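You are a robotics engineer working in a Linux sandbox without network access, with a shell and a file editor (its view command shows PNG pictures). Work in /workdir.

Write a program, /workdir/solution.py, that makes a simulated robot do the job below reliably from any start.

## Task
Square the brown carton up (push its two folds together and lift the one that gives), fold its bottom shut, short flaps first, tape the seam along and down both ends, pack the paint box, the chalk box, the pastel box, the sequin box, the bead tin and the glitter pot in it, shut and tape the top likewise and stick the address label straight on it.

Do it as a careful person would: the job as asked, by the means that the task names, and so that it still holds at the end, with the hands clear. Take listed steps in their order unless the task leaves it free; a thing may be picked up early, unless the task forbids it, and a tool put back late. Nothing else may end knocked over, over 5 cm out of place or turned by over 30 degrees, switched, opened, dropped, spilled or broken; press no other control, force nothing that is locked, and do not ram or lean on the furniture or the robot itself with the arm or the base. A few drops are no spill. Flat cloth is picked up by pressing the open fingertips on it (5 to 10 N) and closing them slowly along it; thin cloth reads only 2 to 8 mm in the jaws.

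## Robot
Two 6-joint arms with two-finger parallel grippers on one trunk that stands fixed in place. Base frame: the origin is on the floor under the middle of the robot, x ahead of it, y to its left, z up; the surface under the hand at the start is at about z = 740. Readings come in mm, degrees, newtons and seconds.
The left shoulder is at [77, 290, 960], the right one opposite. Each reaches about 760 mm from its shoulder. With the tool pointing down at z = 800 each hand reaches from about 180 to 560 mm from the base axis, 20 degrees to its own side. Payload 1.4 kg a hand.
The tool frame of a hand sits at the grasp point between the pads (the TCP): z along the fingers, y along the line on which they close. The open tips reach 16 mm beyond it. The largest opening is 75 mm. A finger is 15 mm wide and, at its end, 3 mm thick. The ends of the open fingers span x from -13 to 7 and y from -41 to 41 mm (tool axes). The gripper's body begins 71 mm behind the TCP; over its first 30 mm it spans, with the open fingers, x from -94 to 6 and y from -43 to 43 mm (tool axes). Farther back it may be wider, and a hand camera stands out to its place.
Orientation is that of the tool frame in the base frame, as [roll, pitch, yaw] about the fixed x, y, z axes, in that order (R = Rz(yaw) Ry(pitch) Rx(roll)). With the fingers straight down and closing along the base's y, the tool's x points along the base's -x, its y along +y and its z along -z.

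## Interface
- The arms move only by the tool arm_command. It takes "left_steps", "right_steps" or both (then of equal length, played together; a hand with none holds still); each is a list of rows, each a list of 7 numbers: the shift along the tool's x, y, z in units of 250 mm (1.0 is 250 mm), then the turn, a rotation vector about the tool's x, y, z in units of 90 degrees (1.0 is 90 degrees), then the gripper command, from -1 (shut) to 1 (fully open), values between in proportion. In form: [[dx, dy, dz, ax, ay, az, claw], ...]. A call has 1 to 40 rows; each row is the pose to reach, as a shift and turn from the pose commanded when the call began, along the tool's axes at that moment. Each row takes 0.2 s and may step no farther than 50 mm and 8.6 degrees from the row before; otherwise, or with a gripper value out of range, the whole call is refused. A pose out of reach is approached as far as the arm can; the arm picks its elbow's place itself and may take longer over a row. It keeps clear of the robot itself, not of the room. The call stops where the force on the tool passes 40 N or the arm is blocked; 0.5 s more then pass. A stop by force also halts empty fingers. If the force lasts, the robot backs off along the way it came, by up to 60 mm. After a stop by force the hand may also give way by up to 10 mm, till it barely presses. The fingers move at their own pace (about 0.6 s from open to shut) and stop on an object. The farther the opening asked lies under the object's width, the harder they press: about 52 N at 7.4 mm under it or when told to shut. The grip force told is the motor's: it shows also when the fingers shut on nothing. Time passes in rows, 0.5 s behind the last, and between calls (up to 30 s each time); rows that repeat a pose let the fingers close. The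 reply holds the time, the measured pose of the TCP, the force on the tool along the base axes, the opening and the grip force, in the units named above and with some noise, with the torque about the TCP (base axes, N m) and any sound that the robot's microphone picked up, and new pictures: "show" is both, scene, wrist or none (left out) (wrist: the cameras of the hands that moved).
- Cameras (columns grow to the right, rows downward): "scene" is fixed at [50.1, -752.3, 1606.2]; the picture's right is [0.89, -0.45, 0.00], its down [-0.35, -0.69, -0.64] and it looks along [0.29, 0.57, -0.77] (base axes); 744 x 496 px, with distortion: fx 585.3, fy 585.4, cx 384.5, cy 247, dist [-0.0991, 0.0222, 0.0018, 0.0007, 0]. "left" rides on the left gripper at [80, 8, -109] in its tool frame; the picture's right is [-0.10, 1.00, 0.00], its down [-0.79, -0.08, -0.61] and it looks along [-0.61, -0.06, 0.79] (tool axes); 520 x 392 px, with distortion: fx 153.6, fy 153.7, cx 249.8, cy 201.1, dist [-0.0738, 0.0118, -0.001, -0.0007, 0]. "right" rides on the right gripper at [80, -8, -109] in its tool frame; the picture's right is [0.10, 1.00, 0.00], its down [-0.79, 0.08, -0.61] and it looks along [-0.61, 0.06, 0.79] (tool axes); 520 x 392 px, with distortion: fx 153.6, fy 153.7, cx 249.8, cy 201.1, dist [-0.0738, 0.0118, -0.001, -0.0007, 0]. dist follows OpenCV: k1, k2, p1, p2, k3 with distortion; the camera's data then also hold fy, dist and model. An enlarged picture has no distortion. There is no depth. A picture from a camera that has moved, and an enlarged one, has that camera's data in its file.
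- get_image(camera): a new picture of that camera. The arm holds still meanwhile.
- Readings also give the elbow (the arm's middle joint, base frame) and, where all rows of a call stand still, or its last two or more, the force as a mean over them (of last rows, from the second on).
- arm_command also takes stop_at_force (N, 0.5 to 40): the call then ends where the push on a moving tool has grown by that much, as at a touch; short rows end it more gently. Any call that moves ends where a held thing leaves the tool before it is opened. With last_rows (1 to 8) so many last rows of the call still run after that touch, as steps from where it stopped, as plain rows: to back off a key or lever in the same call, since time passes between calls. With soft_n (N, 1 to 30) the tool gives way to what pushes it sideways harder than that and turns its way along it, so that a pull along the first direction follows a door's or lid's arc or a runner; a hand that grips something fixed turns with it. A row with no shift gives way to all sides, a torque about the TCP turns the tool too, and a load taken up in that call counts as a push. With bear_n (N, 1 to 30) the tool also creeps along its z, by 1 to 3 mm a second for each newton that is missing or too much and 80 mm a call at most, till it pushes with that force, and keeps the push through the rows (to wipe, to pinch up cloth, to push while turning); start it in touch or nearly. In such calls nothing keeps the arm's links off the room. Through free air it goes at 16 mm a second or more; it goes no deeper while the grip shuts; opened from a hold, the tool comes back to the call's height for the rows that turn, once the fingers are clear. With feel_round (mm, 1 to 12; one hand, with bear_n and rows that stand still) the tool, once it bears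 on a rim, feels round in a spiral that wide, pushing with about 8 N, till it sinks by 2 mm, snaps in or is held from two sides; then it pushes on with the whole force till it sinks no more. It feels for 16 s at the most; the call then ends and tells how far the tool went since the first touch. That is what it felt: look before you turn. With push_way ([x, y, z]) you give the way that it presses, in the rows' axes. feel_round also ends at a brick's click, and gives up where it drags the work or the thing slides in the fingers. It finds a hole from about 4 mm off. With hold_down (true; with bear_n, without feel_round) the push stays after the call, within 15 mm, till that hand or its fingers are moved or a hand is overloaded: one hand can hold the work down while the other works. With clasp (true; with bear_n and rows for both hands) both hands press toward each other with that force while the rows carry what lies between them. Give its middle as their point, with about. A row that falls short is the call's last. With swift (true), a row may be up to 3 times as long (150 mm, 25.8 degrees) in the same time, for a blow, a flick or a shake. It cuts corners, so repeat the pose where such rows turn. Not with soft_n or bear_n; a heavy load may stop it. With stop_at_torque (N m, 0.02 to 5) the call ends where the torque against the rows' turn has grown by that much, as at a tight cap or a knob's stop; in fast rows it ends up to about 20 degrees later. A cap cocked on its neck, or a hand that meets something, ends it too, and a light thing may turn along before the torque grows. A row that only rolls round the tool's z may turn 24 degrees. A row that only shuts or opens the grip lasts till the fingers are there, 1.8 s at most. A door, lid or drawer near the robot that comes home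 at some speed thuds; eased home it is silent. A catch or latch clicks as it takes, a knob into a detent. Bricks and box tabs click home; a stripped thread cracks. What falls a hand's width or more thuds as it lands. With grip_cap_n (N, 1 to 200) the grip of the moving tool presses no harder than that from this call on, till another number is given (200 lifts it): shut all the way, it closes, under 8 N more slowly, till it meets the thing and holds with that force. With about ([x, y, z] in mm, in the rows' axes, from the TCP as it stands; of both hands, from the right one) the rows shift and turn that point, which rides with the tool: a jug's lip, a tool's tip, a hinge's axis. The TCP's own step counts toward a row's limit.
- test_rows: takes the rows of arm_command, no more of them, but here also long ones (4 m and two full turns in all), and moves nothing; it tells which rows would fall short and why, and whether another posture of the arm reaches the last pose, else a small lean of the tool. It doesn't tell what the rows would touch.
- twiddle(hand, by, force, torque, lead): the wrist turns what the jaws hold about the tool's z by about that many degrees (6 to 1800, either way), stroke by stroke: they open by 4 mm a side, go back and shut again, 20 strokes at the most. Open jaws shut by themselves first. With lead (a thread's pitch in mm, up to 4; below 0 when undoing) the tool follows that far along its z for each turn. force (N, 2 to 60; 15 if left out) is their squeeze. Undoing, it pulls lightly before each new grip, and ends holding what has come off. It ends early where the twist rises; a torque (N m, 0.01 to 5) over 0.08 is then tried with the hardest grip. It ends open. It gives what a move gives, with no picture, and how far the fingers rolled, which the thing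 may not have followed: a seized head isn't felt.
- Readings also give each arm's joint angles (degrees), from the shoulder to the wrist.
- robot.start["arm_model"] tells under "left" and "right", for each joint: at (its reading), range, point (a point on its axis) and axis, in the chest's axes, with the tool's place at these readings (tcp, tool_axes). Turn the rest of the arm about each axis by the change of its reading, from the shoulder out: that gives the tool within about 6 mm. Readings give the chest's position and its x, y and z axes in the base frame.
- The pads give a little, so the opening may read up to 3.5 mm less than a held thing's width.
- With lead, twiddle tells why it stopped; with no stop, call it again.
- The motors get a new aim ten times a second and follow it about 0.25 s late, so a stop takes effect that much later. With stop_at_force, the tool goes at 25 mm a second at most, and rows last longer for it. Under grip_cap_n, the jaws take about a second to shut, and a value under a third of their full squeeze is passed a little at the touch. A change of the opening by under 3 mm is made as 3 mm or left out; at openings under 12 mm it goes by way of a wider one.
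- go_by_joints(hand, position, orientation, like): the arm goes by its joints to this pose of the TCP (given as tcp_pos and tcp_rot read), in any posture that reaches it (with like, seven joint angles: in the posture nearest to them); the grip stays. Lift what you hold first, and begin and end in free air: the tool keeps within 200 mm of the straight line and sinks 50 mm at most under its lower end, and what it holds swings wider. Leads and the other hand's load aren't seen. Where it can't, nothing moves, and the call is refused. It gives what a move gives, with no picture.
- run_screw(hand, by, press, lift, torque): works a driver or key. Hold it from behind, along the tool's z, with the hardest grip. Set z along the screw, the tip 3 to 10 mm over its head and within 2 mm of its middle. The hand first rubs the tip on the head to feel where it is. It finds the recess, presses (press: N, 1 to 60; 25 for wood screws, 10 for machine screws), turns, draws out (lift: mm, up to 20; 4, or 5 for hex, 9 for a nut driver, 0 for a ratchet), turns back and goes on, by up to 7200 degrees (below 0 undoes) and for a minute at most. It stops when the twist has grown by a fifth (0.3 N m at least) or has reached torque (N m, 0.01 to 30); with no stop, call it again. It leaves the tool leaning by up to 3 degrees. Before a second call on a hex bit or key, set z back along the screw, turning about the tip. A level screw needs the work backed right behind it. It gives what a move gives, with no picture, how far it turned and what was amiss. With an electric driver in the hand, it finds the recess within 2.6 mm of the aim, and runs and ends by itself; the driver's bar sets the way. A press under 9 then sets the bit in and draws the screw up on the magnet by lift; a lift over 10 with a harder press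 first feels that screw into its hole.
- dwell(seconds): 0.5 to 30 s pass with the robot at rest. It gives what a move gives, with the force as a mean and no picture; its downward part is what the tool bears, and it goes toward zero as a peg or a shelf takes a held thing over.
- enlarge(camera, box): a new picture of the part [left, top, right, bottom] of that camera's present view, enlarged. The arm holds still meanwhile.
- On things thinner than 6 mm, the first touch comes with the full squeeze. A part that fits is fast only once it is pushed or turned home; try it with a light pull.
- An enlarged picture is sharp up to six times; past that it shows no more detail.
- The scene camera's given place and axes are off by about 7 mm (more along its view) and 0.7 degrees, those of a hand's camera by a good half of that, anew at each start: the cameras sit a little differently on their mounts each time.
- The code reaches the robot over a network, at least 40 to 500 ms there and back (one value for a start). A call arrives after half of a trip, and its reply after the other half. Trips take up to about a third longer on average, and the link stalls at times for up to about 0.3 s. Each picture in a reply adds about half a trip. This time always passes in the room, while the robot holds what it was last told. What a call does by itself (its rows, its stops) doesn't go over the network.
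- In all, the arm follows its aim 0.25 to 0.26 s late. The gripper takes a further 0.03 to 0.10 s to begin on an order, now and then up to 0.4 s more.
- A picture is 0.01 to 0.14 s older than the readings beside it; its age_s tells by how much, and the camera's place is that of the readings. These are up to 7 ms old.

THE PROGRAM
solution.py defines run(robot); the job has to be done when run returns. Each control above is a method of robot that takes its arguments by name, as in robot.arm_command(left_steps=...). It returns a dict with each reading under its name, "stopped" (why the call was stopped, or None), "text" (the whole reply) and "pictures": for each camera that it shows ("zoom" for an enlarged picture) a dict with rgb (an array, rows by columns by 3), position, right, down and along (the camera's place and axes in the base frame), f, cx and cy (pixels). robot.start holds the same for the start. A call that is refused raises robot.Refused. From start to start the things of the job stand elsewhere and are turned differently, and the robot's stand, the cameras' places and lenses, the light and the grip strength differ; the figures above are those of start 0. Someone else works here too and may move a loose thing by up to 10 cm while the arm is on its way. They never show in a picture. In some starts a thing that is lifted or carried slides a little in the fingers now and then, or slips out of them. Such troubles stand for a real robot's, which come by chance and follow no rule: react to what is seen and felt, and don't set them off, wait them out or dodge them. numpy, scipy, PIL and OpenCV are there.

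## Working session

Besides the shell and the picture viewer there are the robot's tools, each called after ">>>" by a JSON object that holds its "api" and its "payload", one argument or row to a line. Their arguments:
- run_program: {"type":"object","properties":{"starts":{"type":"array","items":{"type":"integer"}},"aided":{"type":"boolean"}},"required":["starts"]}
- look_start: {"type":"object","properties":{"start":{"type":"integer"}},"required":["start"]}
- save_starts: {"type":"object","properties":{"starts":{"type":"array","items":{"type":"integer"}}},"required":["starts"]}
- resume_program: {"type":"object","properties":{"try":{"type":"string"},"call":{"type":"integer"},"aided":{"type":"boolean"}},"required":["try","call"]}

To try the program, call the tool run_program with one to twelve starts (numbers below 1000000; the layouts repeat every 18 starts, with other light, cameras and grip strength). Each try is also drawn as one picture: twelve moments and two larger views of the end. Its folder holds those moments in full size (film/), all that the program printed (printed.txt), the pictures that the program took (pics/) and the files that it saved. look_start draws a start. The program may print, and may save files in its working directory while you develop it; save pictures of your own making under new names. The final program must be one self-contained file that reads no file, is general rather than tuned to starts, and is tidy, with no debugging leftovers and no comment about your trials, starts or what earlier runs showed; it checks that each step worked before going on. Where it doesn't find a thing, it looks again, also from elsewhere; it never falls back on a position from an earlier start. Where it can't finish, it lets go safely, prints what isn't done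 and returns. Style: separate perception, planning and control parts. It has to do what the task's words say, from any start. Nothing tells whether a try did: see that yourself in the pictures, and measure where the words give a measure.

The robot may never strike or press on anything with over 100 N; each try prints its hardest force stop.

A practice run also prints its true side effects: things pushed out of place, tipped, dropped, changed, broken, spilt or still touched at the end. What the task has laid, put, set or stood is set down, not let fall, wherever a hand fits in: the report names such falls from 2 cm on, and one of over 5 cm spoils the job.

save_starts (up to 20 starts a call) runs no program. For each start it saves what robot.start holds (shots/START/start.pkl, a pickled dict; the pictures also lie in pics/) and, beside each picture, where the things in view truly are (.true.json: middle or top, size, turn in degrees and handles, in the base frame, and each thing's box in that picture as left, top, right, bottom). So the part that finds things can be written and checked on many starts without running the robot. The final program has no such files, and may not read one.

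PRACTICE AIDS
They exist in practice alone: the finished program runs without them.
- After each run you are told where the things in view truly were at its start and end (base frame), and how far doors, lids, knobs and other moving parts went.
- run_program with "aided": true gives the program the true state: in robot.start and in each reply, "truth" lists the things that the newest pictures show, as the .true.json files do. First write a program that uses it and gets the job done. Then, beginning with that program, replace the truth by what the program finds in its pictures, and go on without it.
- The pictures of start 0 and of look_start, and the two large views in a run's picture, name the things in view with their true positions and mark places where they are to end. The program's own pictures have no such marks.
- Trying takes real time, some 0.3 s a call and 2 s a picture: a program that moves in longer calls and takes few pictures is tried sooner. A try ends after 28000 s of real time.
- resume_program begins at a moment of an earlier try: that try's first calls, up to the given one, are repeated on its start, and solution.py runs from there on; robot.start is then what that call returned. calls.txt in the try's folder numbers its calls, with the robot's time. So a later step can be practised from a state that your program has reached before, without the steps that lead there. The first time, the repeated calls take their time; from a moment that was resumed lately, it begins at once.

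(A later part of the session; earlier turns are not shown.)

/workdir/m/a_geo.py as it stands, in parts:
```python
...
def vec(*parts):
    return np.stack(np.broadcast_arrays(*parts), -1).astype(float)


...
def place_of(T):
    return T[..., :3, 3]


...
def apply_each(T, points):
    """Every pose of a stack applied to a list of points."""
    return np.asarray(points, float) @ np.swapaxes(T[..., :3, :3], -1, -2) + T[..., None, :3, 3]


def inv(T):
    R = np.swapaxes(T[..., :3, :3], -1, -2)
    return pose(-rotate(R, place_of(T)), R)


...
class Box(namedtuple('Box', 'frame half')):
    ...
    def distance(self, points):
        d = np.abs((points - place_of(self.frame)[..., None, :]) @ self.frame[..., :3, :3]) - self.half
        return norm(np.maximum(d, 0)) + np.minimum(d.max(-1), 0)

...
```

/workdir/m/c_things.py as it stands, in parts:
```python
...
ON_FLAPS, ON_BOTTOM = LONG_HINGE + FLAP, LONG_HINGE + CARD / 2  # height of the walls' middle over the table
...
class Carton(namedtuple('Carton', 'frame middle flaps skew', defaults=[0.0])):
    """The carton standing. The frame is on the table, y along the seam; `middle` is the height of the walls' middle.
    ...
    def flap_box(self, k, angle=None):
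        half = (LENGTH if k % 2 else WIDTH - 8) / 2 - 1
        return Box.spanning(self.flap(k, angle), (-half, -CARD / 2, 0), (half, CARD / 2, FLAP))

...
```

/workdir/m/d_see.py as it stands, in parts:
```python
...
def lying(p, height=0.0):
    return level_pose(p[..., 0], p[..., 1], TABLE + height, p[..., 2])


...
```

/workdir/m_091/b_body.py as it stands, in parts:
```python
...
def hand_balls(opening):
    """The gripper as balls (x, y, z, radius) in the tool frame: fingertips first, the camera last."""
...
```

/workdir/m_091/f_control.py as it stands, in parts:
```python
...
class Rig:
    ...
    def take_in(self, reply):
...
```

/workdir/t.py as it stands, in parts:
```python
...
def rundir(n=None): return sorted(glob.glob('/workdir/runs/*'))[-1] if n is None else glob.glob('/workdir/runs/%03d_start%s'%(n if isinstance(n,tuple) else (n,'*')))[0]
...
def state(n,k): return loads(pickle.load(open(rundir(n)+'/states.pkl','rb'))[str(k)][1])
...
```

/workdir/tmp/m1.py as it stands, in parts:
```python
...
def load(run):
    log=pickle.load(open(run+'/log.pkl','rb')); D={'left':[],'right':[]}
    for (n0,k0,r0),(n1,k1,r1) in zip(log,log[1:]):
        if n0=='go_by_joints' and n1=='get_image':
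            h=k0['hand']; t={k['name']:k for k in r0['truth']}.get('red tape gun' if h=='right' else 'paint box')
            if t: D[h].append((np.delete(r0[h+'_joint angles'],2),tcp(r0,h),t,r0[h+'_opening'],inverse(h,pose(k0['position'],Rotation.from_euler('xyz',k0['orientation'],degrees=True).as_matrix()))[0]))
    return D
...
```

```bash
cd /workdir; cat runs/092_start86/printed.txt | cut -c1-250; grep -v "fit" runs/092_start86/dev.txt | sed -n "/pack the chalk/,/pack the pastel/p" | grep -v "^  mv.* r \[" | sed 's/ w \[.*o / o/' | cut -c1-170 | head -48; grep "== end" runs/092*/dev.txt
```

```text
Trying to pack the chalk box: a move was stopped: stopped in row 2 (left hand): the arm was blocked (hand on something outside); the commanded pose is now the measured one
== 9 pack the chalk box  call 379 t 962 real 1081
  mv 380 l [ 302.   32. 1072.] err [ 2. -1. -0.] 0d F [-3. -0. -2.] o0.0
  SEE 383 carton [ 322.1 -105.8  -28.4] [0. 0. 0. 0.] sk 0 | T90 mid [ 321.5 -108.   792. ] yaw -28.7 bt:0 ft:0 lt:1 lw:89 rt:0
  mv 384 l [228. 155. 879.] err [ 1. -1.  2.] 0d F [ 4. -2.  0.] o0.0
  SEE 385 good chalk box [220.6 123.1 160.7] err [-1.4  6.1  0.7]
   pick -7.381220459138909 52 [-12.6   4.4 -55.4]
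  mv 386 l [230. 123. 819.] err [-3.  4.  4.] 1d F [-2.  2.  2.] o72.0
   last look [-2.1 -2.7  0. ] 0.65 0.97 [-3.6  3.4 -0.8]
  mv 388 l [216. 123. 749.] err [1. 1. 2.] 0d F [0. 0. 1.] o72.0
  mv 389 l [215. 122. 749.] err [-0.  1.  2.] 0d F [ 1. -0.  0.] o51.2
  mv 390 l [228. 117. 813.] err [-3.  1. -2.] 1d F [-1.  0. -0.] o51.2
  mv 391 l [290. -95. 961.] err [-0.  1.  1.] 0d F [-1.  2. -1.] o51.2
  mv 392 l [294. -97. 875.] err [ 5. -5. 87.] 5d F [ 2.  2. 31.] o51.2
  ! 393 arm_command stopped in row 2 (left hand): the arm was blocked (hand on something outside); the commanded pose is now the measured one
  mv 393 l [292. -94. 885.] err [0. 0. 0.] 0d F [ 1. -0.  2.] o51.2
  TROUBLE 393 Trouble('a move was stopped: stopped in row 2 (left hand): the arm was blocked (hand on something outside); the commanded pose is now the measured one') 8 [
  mv 394 l [313. -89. 940.] err [  6. -10. -12.] 3d F [-1.  0. -2.] o51.2
  mv 398 l [233. 118. 816.] err [2. 2. 1.] 0d F [ 0. -1. -1.] o51.2
  mv 399 l [217. 123. 760.] err [2. 1. 1.] 0d F [0. 0. 2.] o51.2
  mv 400 l [218. 121. 749.] err [ 3. -0.  4.] 0d F [ 1. -0.  3.] o51.2
  mv 401 l [216. 121. 747.] err [ 1. -0.  2.] 0d F [-1.  1.  1.] o71.2
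  mv 402 l [228. 118. 813.] err [-3.  2. -2.] 1d F [ 2. -1. -2.] o71.2
  mv 403 l [229. 118. 814.] err [-2.  2. -1.] 0d F [ 0. -0. -1.] o0.0
  mv 405 l [313. -44. 959.] err [-0.  2.  0.] 0d F [-1.  2. -0.] o0.0
   packed [ 29.9 -19.2  73.4] (-1.0, 0.93796083637997) [  95.7 -187.   -25. ]
  mv 407 l [296. -48. 952.] err [-1.  0. -2.] 0d F [ 2. -1.  1.] o0.0
   packed [  2.1 -70.3  36.9] (-0.40592231125425604, 0.9288692516470061) [ 127.4 -235.7  -61.5]
  mv 409 l [312. -46. 959.] err [-1.  0.  1.] 0d F [-1.  0. -1.] o0.0
   packed [  6.9 -68.4  39.9] (-0.3756440651223589, 0.9280610687188193) [ 128.  -230.7  -58.5]
  mv 411 l [ 297.   38. 1073.] err [ 1. -2. -2.] 1d F [1. 0. 0.] o0.0
  SEE 416 carton [ 331.2 -116.8  -31.4] [0. 0. 0. 0.] sk 0 | T90 mid [ 332.  -119.5  792. ] yaw -31.7 bt:-1 ft:0 lt:1 lw:89 rt:0
  mv 417 l [207. 138. 892.] err [ 1. -2.  1.] 0d F [-0. -1.  0.] o0.0
  SEE 418 good chalk box [223.4 120.1 159.4] err [-1.6  4.1 -0.6]
   pick -25.784477191854826 52 [ -5.7   2.1 -56.7]
   stage 6.574537726070254 52 [-14.8  -0.3 -55. ]
  mv 419 l [235. 120. 814.] err [-2. -1. -1.] 0d F [-1.  1.  0.] o71.6
   last look [-2.  -0.5  0. ] 0.66 0.97 [-3.6  3.6 -0.2]
  mv 421 l [218. 121. 748.] err [1. 1. 1.] 0d F [0. 0. 1.] o71.6
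  mv 422 l [218. 120. 748.] err [1. 1. 1.] 0d F [-0.  1.  1.] o52.0
  mv 423 l [233. 119. 812.] err [-2. -1. -3.] 0d F [ 0.  1. -2.] o52.0
  mv 424 l [392. 148. 809.] err [ 1. -1.  2.] 1d F [-8.  2. -0.] o52.0
  mv 425 l [391. 149. 780.] err [-0.  0.  3.] 0d F [0. 0. 0.] o52.0
  mv 426 l [393. 149. 763.] err [ 2. -0.  4.] 1d F [-0.  0.  2.] o52.0
  mv 427 l [392. 147. 749.] err [ 1. -1.  4.] 1d F [-2.  0.  3.] o52.0
  mv 428 l [392. 148. 748.] err [ 1. -0.  3.] 0d F [-2.  1.  1.] o59.2
  mv 429 l [390. 148. 803.] err [-1. -0. -4.] 1d F [ 3.  0. -2.] o59.2
  mv 430 l [390. 148. 804.] err [-1. -0. -3.] 0d F [ 0. -0. -1.] o0.0
  mv 431 l [ 297.    3. 1064.] err [ 1. -1. -4.] 0d F [ 0.  1. -0.] o0.0
runs/092_start72/dev.txt:== end call 783 t 2007 real 2982 views 157
runs/092_start75/dev.txt:== end call 753 t 1708 real 2661 views 148
runs/092_start79/dev.txt:== end call 772 t 1743 real 2577 views 158
runs/092_start80/dev.txt:== end call 890 t 2021 real 2902 views 197
runs/092_start83/dev.txt:== end call 747 t 1666 real 2590 views 152
runs/092_start85/dev.txt:== end call 1572 t 3956 real 5687 views 247
runs/092_start86/dev.txt:== end call 778 t 1928 real 2841 views 155
runs/092_start87/dev.txt:== end call 764 t 1693 real 2589 views 154
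runs/092_start88/dev.txt:== end call 1048 t 2600 real 4378 views 193
```

```bash
cd /workdir && grep -v "fit" runs/092_start86/dev.txt | sed -n "/pack the sequin/,/pack the bead/p" | grep -v "^  mv.* r \[" | sed 's/ w \[.*o / o/' | cut -c1-170 | head -48; grep "  ! " runs/092_start86/dev.txt | cut -c1-150; ./py - <<'E'
from t import *
for d in sorted(glob.glob('runs/092*')):
    L=pickle.load(open(d+'/log.pkl','rb'))
    g=[(r['left_grasp_force'],r['right_grasp_force']) for n,name,kw,r in L if 'left_grasp_force' in r]
    print(d,np.max(g,0),[ (n,r['left_grasp_force'],r['left_opening']) for n,name,kw,r in L if 'left_grasp_force' in r and 40<r['left_opening']<61 and r['left_grasp_force']>10][:1])
E
```

```text
== 11 pack the sequin box  call 466 t 1172 real 1454
  mv 467 l [ 292.   15. 1075.] err [ 1. -2. -2.] 0d F [ 1. -0.  1.] o0.0
  SEE 470 carton [ 330.7 -117.8  -31. ] [0. 0. 0. 0.] sk -0 | T90 mid [ 332.  -119.5  792. ] yaw -31.7 bt:-1 ft:-2 lt:1 lw:89 rt:0
  mv 471 l [516. 242. 894.] err [-2. -3.  2.] 0d F [-2.  0. -1.] o0.0
  SEE 472 good sequin box [552.8 251.5  73.6] err [-3.2  2.5  0.6]
   pick 0.02536613262389764 45 [  0.8   2.8 -56.9]
  mv 473 l [557. 249. 826.] err [ 4. -2.  8.] 1d F [ 3. -0.  2.] o64.8
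   last look [ 4.2 -1.6  0. ] 0.71 0.96 [1.  0.9 0.5]
  mv 477 l [559. 251. 752.] err [ 2. -2.  5.] 0d F [ 0. -0. -0.] o64.8
  ! 478 arm_command heard: crack
  mv 478 l [560. 252. 752.] err [ 2. -1.  5.] 1d F [-4. -0.  1.] o39.6
  mv 479 l [557. 250. 812.] err [ 0.  1. -5.] 0d F [ 7.  0. -1.] o39.6
  mv 481 l [ 362. -142.  967.] err [1. 1. 6.] 1d F [-1.  1.  0.] o39.6
  mv 482 l [ 356. -139.  819.] err [-2. -0.  4.] 0d F [-1.  4.  0.] o39.6
  mv 483 l [ 358. -140.  804.] err [-0. -1.  6.] 1d F [ 4. -6.  1.] o39.6
  mv 484 l [ 358. -138.  790.] err [-0.  0.  6.] 0d F [ 1. -1.  2.] o39.6
  mv 485 l [ 358. -137.  783.] err [-1.  1. -1.] 0d F [-0. -0. -0.] o51.6
  mv 486 l [ 361. -141.  955.] err [ 0.  1. -6.] 1d F [-2.  4. -2.] o51.6
  mv 487 l [ 361. -141.  955.] err [ 0.  1. -6.] 1d F [ 1. -2.  0.] o0.0
== 12 pack the bead tin  call 487 t 1228 real 1550
  ! 311 arm_command heard: snap
  ! 393 arm_command stopped in row 2 (left hand): the arm was blocked (hand on something outside); the commanded pose is now the measured one
  ! 478 arm_command heard: crack
  ! 679 arm_command heard: snap
runs/092_start72 [52.6 52.9] [(379, 52.4, 44.2)]
runs/092_start75 [51.7 51.6] [(376, 50.8, 44.4)]
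runs/092_start79 [60.4 61. ] [(400, 59.5, 44.2)]
runs/092_start80 [50.6 50.9] [(392, 50.0, 44.4)]
runs/092_start83 [52.5 53.1] [(354, 52.0, 44.2)]
runs/092_start85 [54.6 54.7] [(377, 54.3, 44.4)]
runs/092_start86 [60.6 60.7] [(371, 59.4, 44.4)]
runs/092_start87 [57.6 57.7] [(375, 56.7, 44.2)]
runs/092_start88 [52.7 52.8] [(426, 51.4, 44.3)]
```

```bash
cd /workdir && grep -c "crack" runs/08[0-9]*/dev.txt runs/09*/dev.txt | grep -v ":0"; grep -v "fit" runs/092_start85/dev.txt | sed -n "/pack the chalk/,/pack the pastel/p" | grep -v "^  mv.* r \[" | sed 's/ w \[.*o / o/; s/| T90.*yaw/|/; s/ [bflr][tbw]:[-0-9]*//g' | cut -c1-150 | tail -42
```

```text
runs/092_start86/dev.txt:1
  mv 466 l [ 262.   -2. 1062.] err [0. 3. 2.] 0d F [1. 0. 1.] o0.0
  SEE 469 carton [ 362.3 -154.6  -26.5] [0. 0. 0. 0.] sk 0 | -27.1
   stage -7.490779654410282 52 [ -7.5  15.9 -54.2]
  mv 470 l [ 301.  -26. 1079.] err [-2.  1.  0.] 0d F [-4.  4. -5.] o0.0
  SEE 473 carton [ 363.9 -153.8  -26.9] [0. 0. 0. 0.] sk 0 | -27.1
  mv 474 l [ 294.  391. 1060.] err [ 4.  1. -0.] 0d F [-0.  0.  0.] o0.0
  mv 483 l [ 259.  -71. 1074.] err [1. 0. 2.] 0d F [1. 0. 0.] o0.0
  SEE 486 carton [ 375.7 -229.8  -26.6] [0. 0. 0. 0.] sk 0 | -26.8
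   stage -0.538974730666709 52 [-17.9  18.1 -51. ]
  mv 487 l [231.  91. 814.] err [-1.  4.  1.] 0d F [ 0. -0.  2.] o72.2
   last look [ 0.5 -1.4  0. ] 0.65 0.96 [ 0.2  5.2 -0.7]
  mv 489 l [213. 110. 753.] err [3. 1. 3.] 0d F [ 1. -1.  0.] o72.2
  mv 490 l [213. 109. 753.] err [2. 1. 2.] 0d F [-0.  1.  2.] o52.1
  mv 491 l [231.  86. 809.] err [-2.  0. -4.] 1d F [ 0.  0. -1.] o52.1
  mv 492 l [339.  94. 812.] err [-1.  2.  1.] 1d F [-2.  0. -0.] o52.1
  mv 493 l [340.  93. 783.] err [0. 1. 2.] 1d F [-1. -0.  0.] o52.1
  mv 494 l [340.  93. 765.] err [-0.  1.  2.] 1d F [-5.  2.  2.] o52.1
  mv 495 l [339.  92. 756.] err [-1.  0.  7.] 0d F [-2.  1.  3.] o52.1
  mv 496 l [341.  91. 755.] err [ 1. -1.  6.] 1d F [-1.  1.  1.] o59.0
  mv 497 l [340.  93. 807.] err [-0.  1. -3.] 0d F [ 4. -0. -1.] o59.0
  mv 498 l [341.  92. 809.] err [ 0.  1. -2.] 0d F [-0. -0. -0.] o0.0
  mv 499 l [ 299.  -84. 1071.] err [-1.  1. -6.] 0d F [-1.  0. -1.] o0.0
  SEE 502 carton [ 375.7 -229.7  -26.8] [0. 0. 0. 0.] sk 0 | -26.8
  mv 503 l [ 294.  388. 1060.] err [ 4. -2. -0.] 0d F [1. 0. 2.] o0.0
  mv 512 l [ 234.   56. 1073.] err [1. 0. 3.] 0d F [0. 1. 1.] o0.0
  SEE 515 carton [365.2 -88.3 -27.5] [0. 0. 0. 0.] sk 0 | -27.6
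  mv 516 l [309. 103. 895.] err [-0. -0.  1.] 0d F [-1.  0.  0.] o0.0
  SEE 517 good chalk box [335.3  96.   13. ] err [ 0.3  7.  -1. ]
   pick -6.1716276765099565 52 [ -6.7  -1.5 -56.6]
  mv 518 l [351. 103. 818.] err [-4.  3.  2.] 0d F [-2.  1.  0.] o72.2
   last look [-0.4 -2.7  0. ] 0.69 0.97 [-0.1  4.3 -0.7]
  mv 520 l [348.  96. 748.] err [2. 1. 1.] 0d F [1. 1. 2.] o72.2
  mv 521 l [347.  95. 748.] err [ 1. -1.  1.] 0d F [-1.  1.  1.] o51.1
  mv 522 l [352.  97. 812.] err [-2. -0. -4.] 0d F [-0. -1. -2.] o51.1
  mv 523 l [339. -64. 963.] err [-1.  3.  4.] 0d F [ 0. -1.  0.] o51.1
  mv 524 l [351. -74. 860.] err [ 12. -12.  73.] 8d F [-9.  3. 22.] o51.1
  mv 525 l [348. -76. 854.] err [  9. -15.  84.] 7d F [-8.  1. 27.] o51.1
  mv 526 l [344. -74. 779.] err [  5. -12.  23.] 4d F [-3. -2.  8.] o51.1
  mv 527 l [341. -75. 775.] err [  2. -13.  20.] 4d F [-2.  0.  5.] o59.0
  mv 528 l [340. -67. 956.] err [-0. -0. -2.] 0d F [ 0. -2. -1.] o59.0
  mv 529 l [340. -67. 957.] err [-0. -0. -2.] 0d F [-1.  1. -1.] o0.0
== 10 pack the pastel box  call 529 t 1429 real 1804
```

```bash
cd /workdir && cat > tmp/blk.py <<'E'
from t import *
import inspect
print(inspect.getsource(hand_balls))
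for n,call,c in (((92,85),524,(365.5,-92,-27.6)),((92,86),392,(321.5,-108,-28.7))):
    job=state(n,9)[0]; L={k[0]:k for k in pickle.load(open(rundir(n)+'/log.pkl','rb'))}
    cart=Carton(lying(vec(*c)),ON_BOTTOM,np.zeros(4))
    for cl in (call-1,call):
        r=L[cl][3]; job.rig.take_in(dict(r,text=r['text'])); a=job.arms['left']
        T=inv(cart.frame)@a.tool; B=hand_balls(52); P=apply_each(a.tool,B[:,:3])
        d=np.array([cart.flap_box(k).distance(P)-B[:,3] for k in range(4)])
        print(n,cl,'tcp in carton',place_of(T),'axes x',T[:3,0]*57,'z',T[:3,2]*57,'min',[(k,round(d[k].min()),B[d[k].argmin()]) for k in range(4) if d[k].min()<12])
E
./py - < tmp/blk.py
```

```text
def hand_balls(opening):
    """The gripper as balls (x, y, z, radius) in the tool frame: fingertips first, the camera last."""
    finger = [(0.5, 1.5, 11, 5), (-5, 3, -2, 10), (-7, 6, -20, 14), (-28, 6, -23, 13), (-12, 8, -45, 19), (-45, 8, -42, 16),
              (-72, 8, -54, 13), (-45, 8, -62, 18), (-87, 8, -64, 11)]
    balls = [(x, s * (opening / 2 + y), z, r) for x, y, z, r in finger for s in (1, -1)]
    balls += [(x, y, -86, 17) for x in (-79, -44, -9) for y in (-28, 0, 28)]
    balls += [(-44, 0, z, 32) for z in (-112, -140, -168)] + [(18, 0, -122, 11), (48, 0, -122, 11), (85, 0, -122, 23)]
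    return np.array(balls, float)

(92, 85) 523 tcp in carton [-38.   16.7 238.1] axes x [ -4.  -55.1  14. ] z [  6.9 -14.4 -54.7] min []
(92, 85) 524 tcp in carton [-20.5  10.9 136.4] axes x [ -0.5 -56.6   6.4] z [ -1.6  -6.3 -56.6] min [(0, 3, array([-87.,  34., -64.,  11.])), (1, 11, array([-12.,  34., -45.,  19.]))]
(92, 86) 391 tcp in carton [-35.1   2.9 235.2] axes x [ -4.8 -52.   22.9] z [  4.1 -23.2 -51.9] min []
(92, 86) 392 tcp in carton [-28.1   0.9 150.8] axes x [  1.8 -54.7  15.9] z [ -5.3 -16.  -54.4] min [(0, 5, array([-87., -34., -64.,  11.])), (1, 6, array([-12.,  34., -45.,  19.]))]
```

```bash
cd /workdir && grep -v "fit" runs/092_start85/dev.txt | sed -n "/== 14 /,\$p" | sed 's/ o0.0//; s/| T90.*yaw/|/' | cut -c1-150 | head -44
```

```text
== 14 fold the short top flaps  call 639 t 1719 real 2274
  mv 640 l [ 287.   45. 1078.] err [-2.  0. -1.] 0d F [-2.  2. -3.] w [0. 0. 0.] o 0.0
  mv 642 r [ 270. -171. 1070.] err [ 1.  1. -0.] 0d F [0. 0. 0.] w [0. 0. 0.] o 0.0
  SEE 643 carton [365.  -73.8 -26.1] [60.  0.  0.  0.] sk 0 | -26.5 bt:-0 ft:0 lt:51 lw:88 rt:1
  mv 644 l [435.  68. 969.] err [-0. -1. -0.] 0d F [-1. -0.  0.] w [0. 0. 0.] o 0.0
  mv 645 r [ 296. -216.  969.] err [1. 1. 0.] 1d F [-0.  1.  1.] w [0. 0. 0.] o 0.0
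  mv 646 l [427.  52. 916.] err [-0. -0.  3.] 0d F [0. 0. 3.] w [0. 0. 0.] o 0.0
  mv 646 r [ 303. -200.  916.] err [-0.  0.  3.] 0d F [-1. -1.  2.] w [0. 0. 0.] o 0.0
  mv 647 l [418.  37. 906.] err [-1. -0. -3.] 1d F [ 2. -1. -1.] w [0. 0. 0.] o 0.0
  mv 647 r [ 309. -186.  908.] err [-2. -0. -0.] 0d F [ 3. -2.  1.] w [0. 0. 0.] o 0.0
  mv 648 l [400.  18. 906.] err [-13.  -7.  -1.] 3d F [ 1.  1. -1.] w [-1. -2. -0.] o 0.0
  mv 648 r [ 316. -170.  909.] err [-1.  2.  2.] 1d F [-1. -1.  0.] w [ 2.  3. -1.] o 0.0
  mv 649 l [407.  20. 905.] err [-6. -4. -2.] 1d F [ 0. -0.  0.] w [-0. -1.  0.] o 0.0
  mv 649 r [ 318. -171.  908.] err [2. 1. 1.] 1d F [ 1. -2. -0.] w [ 2.  3. -1.] o 0.0
  mv 650 l [411.  21. 908.] err [-2. -3.  1.] 1d F [-0. -1. -0.] w [ 0. -0.  0.] o 0.0
  mv 650 r [ 318. -171.  908.] err [1. 1. 1.] 1d F [-1. -2.  0.] w [ 1.  2. -1.] o 0.0
  mv 651 l [406.  11. 904.] err [-1. -1.  2.] 1d F [ 3. -1. -1.] w [-0. -0.  0.] o 0.0
  mv 651 r [ 319. -161.  899.] err [-3. -1. -4.] 0d F [-3. -2.  0.] w [ 1.  2. -2.] o 0.0
  mv 652 l [406.  10. 903.] err [-1. -2.  1.] 1d F [-1.  0.  0.] w [ 0. -0.  0.] o 0.0
  mv 652 r [ 321. -161.  900.] err [-1. -1. -3.] 0d F [-1. -2. -0.] w [ 2.  2. -1.] o 0.0
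  mv 653 l [402.   2. 895.] err [0. 0. 0.] 1d F [0. 1. 0.] w [ 0. -0. -0.] o 0.0
  mv 653 r [ 327. -150.  892.] err [-1. -1. -3.] 0d F [-2. -2.  2.] w [ 2.  2. -2.] o 0.0
  mv 654 l [397.  -7. 883.] err [-0.  1. -2.] 1d F [-1.  1. -1.] w [ 0. -0. -0.] o 0.0
  mv 654 r [ 329. -141.  882.] err [-3. -1. -4.] 1d F [-2. -1.  0.] w [ 1.  2. -2.] o 0.0
  mv 655 l [397.  -7. 884.] err [-0.  0. -1.] 1d F [-1.  1. -0.] w [-0. -0. -0.] o 0.0
  mv 655 r [ 332. -141.  883.] err [-1. -1. -3.] 0d F [-1. -1.  1.] w [ 2.  2. -2.] o 0.0
  mv 656 l [392. -15. 875.] err [-2. -0.  1.] 1d F [-0.  1. -0.] w [-0. -0. -0.] o 0.0
  mv 656 r [ 333. -135.  869.] err [-3. -2. -5.] 1d F [-3. -2. -1.] w [ 1.  2. -2.] o 0.0
  mv 657 l [392. -14. 874.] err [-2.  0. -0.] 0d F [ 1.  0. -2.] w [ 0. -1. -1.] o 0.0
  mv 657 r [ 334. -134.  870.] err [-2. -1. -4.] 1d F [-1. -2. -0.] w [ 1.  2. -1.] o 0.0
  mv 658 l [394. -17. 859.] err [ 2.  2. -2.] 1d F [ 2. -0. -1.] w [ 0. -1. -1.] o 0.0
  mv 658 r [ 335. -130.  858.] err [-3. -1. -3.] 0d F [-2. -2. -0.] w [ 1.  2. -1.] o 0.0
  mv 659 l [391. -19. 846.] err [-0.  2. -2.] 0d F [-2.  1.  1.] w [ 0. -0. -1.] o 0.0
  mv 659 r [ 336. -130.  844.] err [-2. -3. -4.] 1d F [-2. -2. -0.] w [ 1.  1. -1.] o 0.0
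  mv 660 l [390. -20. 846.] err [-1.  1. -2.] 0d F [-1.  0.  0.] w [ 0. -1. -1.] o 0.0
  mv 660 r [ 337. -129.  845.] err [-2. -2. -3.] 1d F [-2. -3. -0.] w [ 1.  2. -1.] o 0.0
  mv 661 l [392. -20. 834.] err [ 0.  0. -1.] 0d F [-1.  1.  0.] w [ 0. -0. -1.] o 0.0
  mv 661 r [ 342. -125.  837.] err [3. 2. 2.] 1d F [-2. -2.  1.] w [ 1.  2. -1.] o 0.0
  mv 662 l [394. -17. 821.] err [ 2.  1. -1.] 1d F [-2.  1. -1.] w [ 0. -0. -1.] o 0.0
  mv 662 r [ 343. -126.  831.] err [6. 5. 9.] 2d F [-3. -4.  6.] w [ 1.  1. -1.] o 0.0
  mv 663 l [394. -17. 822.] err [ 1.  0. -1.] 1d F [-1.  1.  0.] w [ 0. -0. -1.] o 0.0
  mv 663 r [ 342. -126.  831.] err [5. 5. 9.] 2d F [-2. -2.  5.] w [ 1.  1. -3.] o 0.0
  mv 664 l [393. -16. 822.] err [ 0.  1. -1.] 0d F [-1.  1. -0.] w [ 0. -0. -0.] o 0.0
  mv 664 r [ 342. -126.  831.] err [5. 5. 8.] 2d F [-1. -2.  7.] w [ 1.  1. -4.] o 0.0
```

```bash
cd /workdir && grep -v "fit" runs/092_start80/dev.txt | sed -n "/== 18 /,\$p" | sed 's/ F \[.*o / o/; s/| T90.*yaw/|/; s/ [bflr][tbw]:[-0-9]*//g; s/{.*//' | grep -v "^  mv.* l \[" | cut -c1-170 | head -44; grep "SEE.*label" runs/092_start80/dev.txt
```

```text
== 18 stick the label on  call 715 t 1590 real 2292
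  mv 716 r [ 656. -319.  904.] err [-3. -1.  2.] 0d o0.0
  SEE 717 label [ 685.3 -315.6  -45.4] err [-37.7  40.4 -39.4]
  mv 720 r [ 312. -120. 1077.] err [ 1. -2. -1.] 0d o0.0
  SEE 721 carton [424.3 -36.7  37. ] [90. 94. 90. 95.] sk 0 | 37.2
  mv 723 r [ 529. -174.  881.] err [ 2. -0.  1.] 0d o0.0
  mv 724 r [ 512. -153.  817.] err [-0.  1. -3.] 0d o0.0
  mv 725 r [ 499. -137.  819.] err [ 1. -3. -2.] 1d o0.0
  mv 726 r [ 399. -140.  818.] err [ 5. -3. -2.] 1d o0.0
  mv 727 r [ 375. -127.  819.] err [ 2. -2. -2.] 1d o0.0
  mv 728 r [ 352. -171.  879.] err [-0. -0. -1.] 0d o0.0
  mv 731 r [ 339. -118. 1069.] err [ 3.  2. -2.] 0d o0.0
  SEE 732 carton [422.9 -14.2 -22.3] [90. 94. 90. 95.] sk 0 | -23.0
  mv 733 r [ 622. -306.  892.] err [-2.  2. -1.] 1d o0.0
  SEE 734 label [ 718.5 -355.9   -6.5] err [-4.5  0.1 -0.5]
  mv 735 r [ 639. -346.  838.] err [1. 1. 3.] 1d o30.0
  mv 736 r [ 678. -351.  810.] err [-0.  0.  4.] 1d o30.0
  mv 737 r [ 686. -351.  827.] err [ 7.  0. 21.] 3d o0.0
  mv 738 r [ 677. -350.  871.] err [-2.  1. -5.] 1d o0.0
  mv 739 r [379. -25. 939.] err [ 4. -1. -1.] 1d o0.0
   label None 
   label (array([-15.3,  53.5,   7. ]), array([337.6,  15.6,  74.4]), (-0.5429020902164631, 0.954819756312086)) 
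   label (array([-19.6, -22.3,  -3.1]), array([405.9, -17.5,  64.3]), (-0.38920278076691145, 0.8089421022372576)) 
   label (array([-33.4,  -7.1, -18.3]), array([386.6, -24.3,  49.1]), (-0.6310996082777928, 0.7589014380737618)) 
  TROUBLE 747 Trouble('the label is not over the carton') 4 ['attempt:2167', 'stick_label:2671', 'lay_label:2692', 'see_label_over_carton:2091']
  mv 749 r [ 377.  -25. 1004.] err [-1. -1. -5.] 0d o0.0
  mv 751 r [ 678. -346.  874.] err [-1.  6. -1.] 1d o0.0
  mv 752 r [ 679. -351.  821.] err [0. 0. 3.] 0d o0.0
  mv 753 r [ 679. -351.  807.] err [0. 1. 3.] 0d o0.0
  mv 754 r [ 679. -350.  807.] err [-0.  1.  3.] 0d o20.1
  mv 755 r [ 678. -351.  870.] err [-1.  1. -6.] 1d o20.1
  mv 756 r [ 678. -350.  870.] err [-1.  1. -6.] 0d o0.0
  mv 757 r [ 630. -341.  928.] err [-0.  0. -6.] 0d o0.0
  SEE 758 label [ 637.  -282.6   39.9] err [-125.    68.4   16.9]
  mv 761 r [ 334. -115. 1066.] err [ 4. -0. -2.] 0d o0.0
  SEE 762 carton [423.3 -13.7 -22.3] [90. 94. 88. 95.] sk 0 | -23.0
  mv 764 r [ 360. -172.  881.] err [2. 1. 1.] 0d o0.0
  mv 765 r [ 366. -150.  821.] err [-2. -1.  0.] 0d o0.0
  mv 766 r [ 375. -128.  823.] err [-2. -2.  2.] 1d o0.0
  mv 767 r [ 376. -102.  823.] err [ 2. -4.  2.] 1d o0.0
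  mv 768 r [376. -98. 823.] err [ 3. -5.  3.] 1d o0.0
  mv 769 r [ 353. -137.  878.] err [ 1.  1. -2.] 0d o0.0
  mv 772 r [ 337.  -90. 1057.] err [-0. -1. -3.] 1d o0.0
  SEE 773 carton [428.2  13.2 -24.2] [90. 94. 88. 95.] sk -0 | -25.0
  SEE 54 label [ 721.6 -353.4   -6.7] err [-1.4  2.6 -0.7]
  SEE 717 label [ 685.3 -315.6  -45.4] err [-37.7  40.4 -39.4]
  SEE 734 label [ 718.5 -355.9   -6.5] err [-4.5  0.1 -0.5]
  SEE 758 label [ 637.  -282.6   39.9] err [-125.    68.4   16.9]
  SEE 777 label [ 756.  -345.7   24.6] err [-6.   5.3  1.6]
  SEE 801 label [ 768.8 -368.5  -62.6] err [ -8.2 -19.5 -89.6]
  SEE 818 label [ 766.3 -349.1   32.1] err [-10.7  -0.1   5.1]
  SEE 842 label [ 765.1 -328.   -78.2] err [-21.9  19.   70.8]
  SEE 848 label [ 779.1 -370.1  -58.7] err [ -7.9 -23.1 -89.7]
  SEE 854 label [ 778.2 -345.8   39.1] err [-8.8  1.2  8.1]
  SEE 860 label [ 786.2 -342.2   31.5] err [-0.8  4.8  0.5]
  SEE 884 label [ 800.4 -337.7   38.1] err [-1.6  8.3  1.1]
  SEE 890 label [ 774.4 -338.8  -53.6] err [-27.6   7.2  89.4]
```

```bash
cd /workdir; wc -l m/*.py; cat final; cat mk; grep -n "^def \|^class \|    def " m/h_job.py m/g_job.py m/e_plan2.py
```

```text
   176 m/a_geo.py
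   163 m/b_body.py
   154 m/c_things.py
   554 m/d_see.py
   196 m/e_plan.py
   441 m/e_plan2.py
   179 m/f_control.py
   276 m/g_job.py
   577 m/h_job.py
  2716 total
#!/bin/bash
# the program without development parts
cd /workdir; cat m/*.py | grep -v "^ *say(\|^ *e = rotate(inv(self.carton.frame), apply(self.arms" | cat -s > tmp/final.py
python3 - <<'P'
import re
s=open('/workdir/tmp/final.py').read()
s=re.sub(r'\n+(?=(?:# [=-]{5}.*\n)?(?:#.*\n)*(?:def|class) )', '\n\n\n', s) if 0 else s
src=''.join(l for f in sorted(__import__('glob').glob('/workdir/m/*.py')) for l in open(f) if not re.match(r' *(say\(|e = rotate\(inv\(self.carton.frame\), apply\(self.arms)',l))
open('/workdir/solution.py','w').write(src.rstrip('\n')+'\n')
P
python3 -m py_compile solution.py; grep -c "" solution.py; grep -n "say(\|traceback" solution.py; date +%T
#!/bin/bash
# ./mk [extra.py ...]   env: R="run.start:state ..."  U=until
cd /workdir; cat m/*.py dev.py "$@" > solution.py
[ -n "$U" ] && echo "UNTIL = $U" >> solution.py
echo "VERBOSE = True" >> solution.py; [ -n "$W" ] && echo "WATCH = ($W); SNAP = ${SN:-0}" >> solution.py
[ -n "$R" ] && python3 - $R <<'P'
import sys,pickle,zlib,base64,glob
out=[]
for a in sys.argv[1:]:
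    t,k,*u=a.split(':'); t,s=(t+'.*').split('.')[:2]; d=glob.glob(f'/workdir/runs/{int(t):03d}_start{s}')[0]
    n,b=pickle.load(open(d+'/states.pkl','rb'))[k]
    out.append((n,base64.b64encode(zlib.compress(b)).decode(),int(u[0]) if u else None)); print('resume',d.split('/')[-1],n)
open('/workdir/solution.py','a').write('\nRESUMES=%r\n'%out)
P
python3 -m py_compile solution.py; date +%T
m/h_job.py:6:class Job(Bench):
m/h_job.py:7:    def __init__(self, robot):
m/h_job.py:12:    def steps(self):
m/h_job.py:13:        def closing(end):
m/h_job.py:22:    def attempt(self, name, step):
m/h_job.py:35:    def stand_back(self):
m/h_job.py:41:    def square_up(self):
m/h_job.py:56:    def make_room(self):
m/h_job.py:71:    def break_open(self, offset, force):
m/h_job.py:77:        def squeeze(tool, push):
m/h_job.py:103:    def push_over(self, shear, seconds):
m/h_job.py:122:    def carry(self, frames, rolls, half, body, spin, weight=0.7):
m/h_job.py:124:        def carton_at(frames, rolls):
m/h_job.py:142:    def stand_up(self):
m/h_job.py:161:    def turn_over(self):
m/h_job.py:178:    def open_place(self):
m/h_job.py:184:    def turn_to(self, goal):
m/h_job.py:209:    def pinch_flap(self, hand, poses):
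m/h_job.py:216:    def release_flap(self, hand):
m/h_job.py:222:    def drag(self, plans, give=0.0):
m/h_job.py:230:    def slide_to(self, goal, tolerance):
m/h_job.py:250:    def fold(self, sides, last):
m/h_job.py:266:    def fold_short_flaps(self):
m/h_job.py:275:    def fold_long_flaps(self):
m/h_job.py:291:    def reach_gun(self):
m/h_job.py:301:    def take_gun(self, nominal):
m/h_job.py:323:    def measure_grip(self):
m/h_job.py:335:    def lay_gun(self, place):
m/h_job.py:344:    def move_gun(self, keep_clear):
m/h_job.py:350:    def fetch_gun(self):
m/h_job.py:359:    def return_gun(self):
m/h_job.py:370:    def hold_seam(self):
m/h_job.py:385:    def press(self, hand, tool, force, height=35.0):
m/h_job.py:390:    def lift_off(self, hand, height=35):
m/h_job.py:393:    def roll(self, tracker, stations, steady=True):
m/h_job.py:412:    def along_seam(self, tracker):
m/h_job.py:416:    def mount_edge(self, tracker, wall):
m/h_job.py:424:    def tape(self):
m/h_job.py:451:    def check_tape(self):
m/h_job.py:464:    def pack(self, good):
m/h_job.py:470:    def fetch(self, good):
m/h_job.py:485:    def bring_nearer(self, good):
m/h_job.py:500:    def take(self, good, pick):
m/h_job.py:516:    def put(self, pick, way):
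m/h_job.py:527:    def stick_label(self):
m/h_job.py:538:    def take_label(self):
m/h_job.py:548:    def lay_label(self, roll):
m/h_job.py:568:def run(robot):
m/g_job.py:2:def block(low, high):
m/g_job.py:6:def spread_out(points, factor):
m/g_job.py:10:def outline(boxes):
m/g_job.py:14:class Hands:
m/g_job.py:17:    def __init__(self, robot):
m/g_job.py:23:    def move(self, paths, **options):
m/g_job.py:28:    def go(self, hand, poses, opening=None, **gauge_options):
m/g_job.py:44:    def park(self, hand):
m/g_job.py:49:    def check_grip(self, hand, width):
m/g_job.py:53:    def lift(self, hand, load, way):
m/g_job.py:59:    def set_down(self, hand, tool, opening):
m/g_job.py:66:    def let_go(self):
m/g_job.py:85:    def view(self, hand, points, sight, **search_options):
m/g_job.py:89:    def view_from_above(self, hand, points, distance, attempt=0):
m/g_job.py:95:    def follow(self, targets, tolerance, **options):
m/g_job.py:109:class Bench(Hands):
m/g_job.py:113:    def __init__(self, robot):
m/g_job.py:118:    def look_for_sheet(self, hand, guess):
m/g_job.py:131:    def calibrate(self):
m/g_job.py:158:    def hiders(self, *names):
m/g_job.py:161:    def see(self, what, hands, points, distance, find, least=0.55):
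m/g_job.py:170:    def see_tube(self):
m/g_job.py:175:    def set_tube(self, tube):
m/g_job.py:178:    def around_carton(self):
m/g_job.py:181:    def view_along_seam(self, hand, pitch):
m/g_job.py:184:    def view_of_far_end(self, pitch, turn):
m/g_job.py:189:    def see_carton(self, hands=HANDS, low=None):
m/g_job.py:199:    def set_carton(self, carton):
m/g_job.py:202:    def see_gun(self):
m/g_job.py:208:    def set_gun(self, gun):
m/g_job.py:211:    def see_label(self):
m/g_job.py:220:    def see_label_over_carton(self, guess, droop):
m/g_job.py:230:    def search_goods(self, goods):
m/g_job.py:243:    def see_good(self, good):
m/g_job.py:253:    def is_in_carton(self, good):
m/g_job.py:263:    def set_good(self, good, frame):
m/g_job.py:266:    def survey(self):
m/e_plan2.py:1:def blend(knots, marks, places):
m/e_plan2.py:6:def grid(xs, ys, zs):
m/e_plan2.py:10:def clearance(points, boxes):
m/e_plan2.py:21:def strongest_push(frames):
m/e_plan2.py:29:def squaring_room(planner, frames):
m/e_plan2.py:39:def plan_tube_place(planner, tube):
m/e_plan2.py:44:    def merit(p):
m/e_plan2.py:52:def plan_stop(planner, tube, upright):
m/e_plan2.py:59:    def cost(poses):
m/e_plan2.py:64:    def build(p):
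m/e_plan2.py:71:def plan_lift(planner, tube, force):
m/e_plan2.py:88:def plan_shear(planner, tube, shears, opening):
m/e_plan2.py:102:    def build(p):
m/e_plan2.py:110:def plan_clasp(planner, hand, frames, rolls, half, spin, carton_at):
m/e_plan2.py:122:    def build(p):
m/e_plan2.py:134:def crease_torque(angles):
m/e_plan2.py:139:def plan_fold(planner, hand, carton, k, angles):
m/e_plan2.py:152:    def build(p):
m/e_plan2.py:160:def plan_pinch(planner, hand, moving, k, along, other=None):
m/e_plan2.py:168:        def build(p, way=way):
m/e_plan2.py:176:def plan_turn(planner, carton, goal):
m/e_plan2.py:186:def plan_unskew(planner, carton, overshoot):
m/e_plan2.py:200:def plan_seam_hold(planner, carton, first):
m/e_plan2.py:209:    def build(p):
m/e_plan2.py:217:def plan_press(planner, hand, frame, points, angles, other=None, without=()):
m/e_plan2.py:226:def plan_tube_drag(planner, tube, goal):
m/e_plan2.py:239:def gun_load(grip):
m/e_plan2.py:244:def taping_pose(carton, y, z, slope):
m/e_plan2.py:250:def slope_at(y):
m/e_plan2.py:254:def taping_yaw(carton, station):
m/e_plan2.py:259:def plan_gun_grasp(planner, gun, grip):
m/e_plan2.py:261:    def build(p):
m/e_plan2.py:268:def plan_gun_place(planner, gun, keep_clear):
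m/e_plan2.py:275:    def frames(p):
m/e_plan2.py:278:    def build(p):
m/e_plan2.py:281:    def cost(poses):
m/e_plan2.py:291:def plan_gun_pull(planner, gun):
m/e_plan2.py:309:def packed_pose(carton, good, tilt=0.0):
m/e_plan2.py:318:def good_load(good, pick):
m/e_plan2.py:324:def plan_pick(planner, good, frame, destination, freely=False):
m/e_plan2.py:336:        def grips(p, here=here, across=across, slide=slide):
m/e_plan2.py:342:        def build(p, there=there, grips=grips):
m/e_plan2.py:354:def plan_way_in(planner, pick, carton):
m/e_plan2.py:359:    def build(p):
m/e_plan2.py:373:def label_tool(label, x, z, pitch, roll):
m/e_plan2.py:378:def label_load(roll):
m/e_plan2.py:383:def labelling_place(station, label):
m/e_plan2.py:388:def label_place(carton, side=1):
m/e_plan2.py:393:def plan_label_pinch(planner, label, place):
m/e_plan2.py:397:        def build(p, roll=roll):
m/e_plan2.py:413:def plan_station(planner, sheet):
m/e_plan2.py:421:def packing_place(station, edges):
m/e_plan2.py:427:def plan_aside(planner, carton, point):
m/e_plan2.py:436:def plan_staging(planner, good):
```

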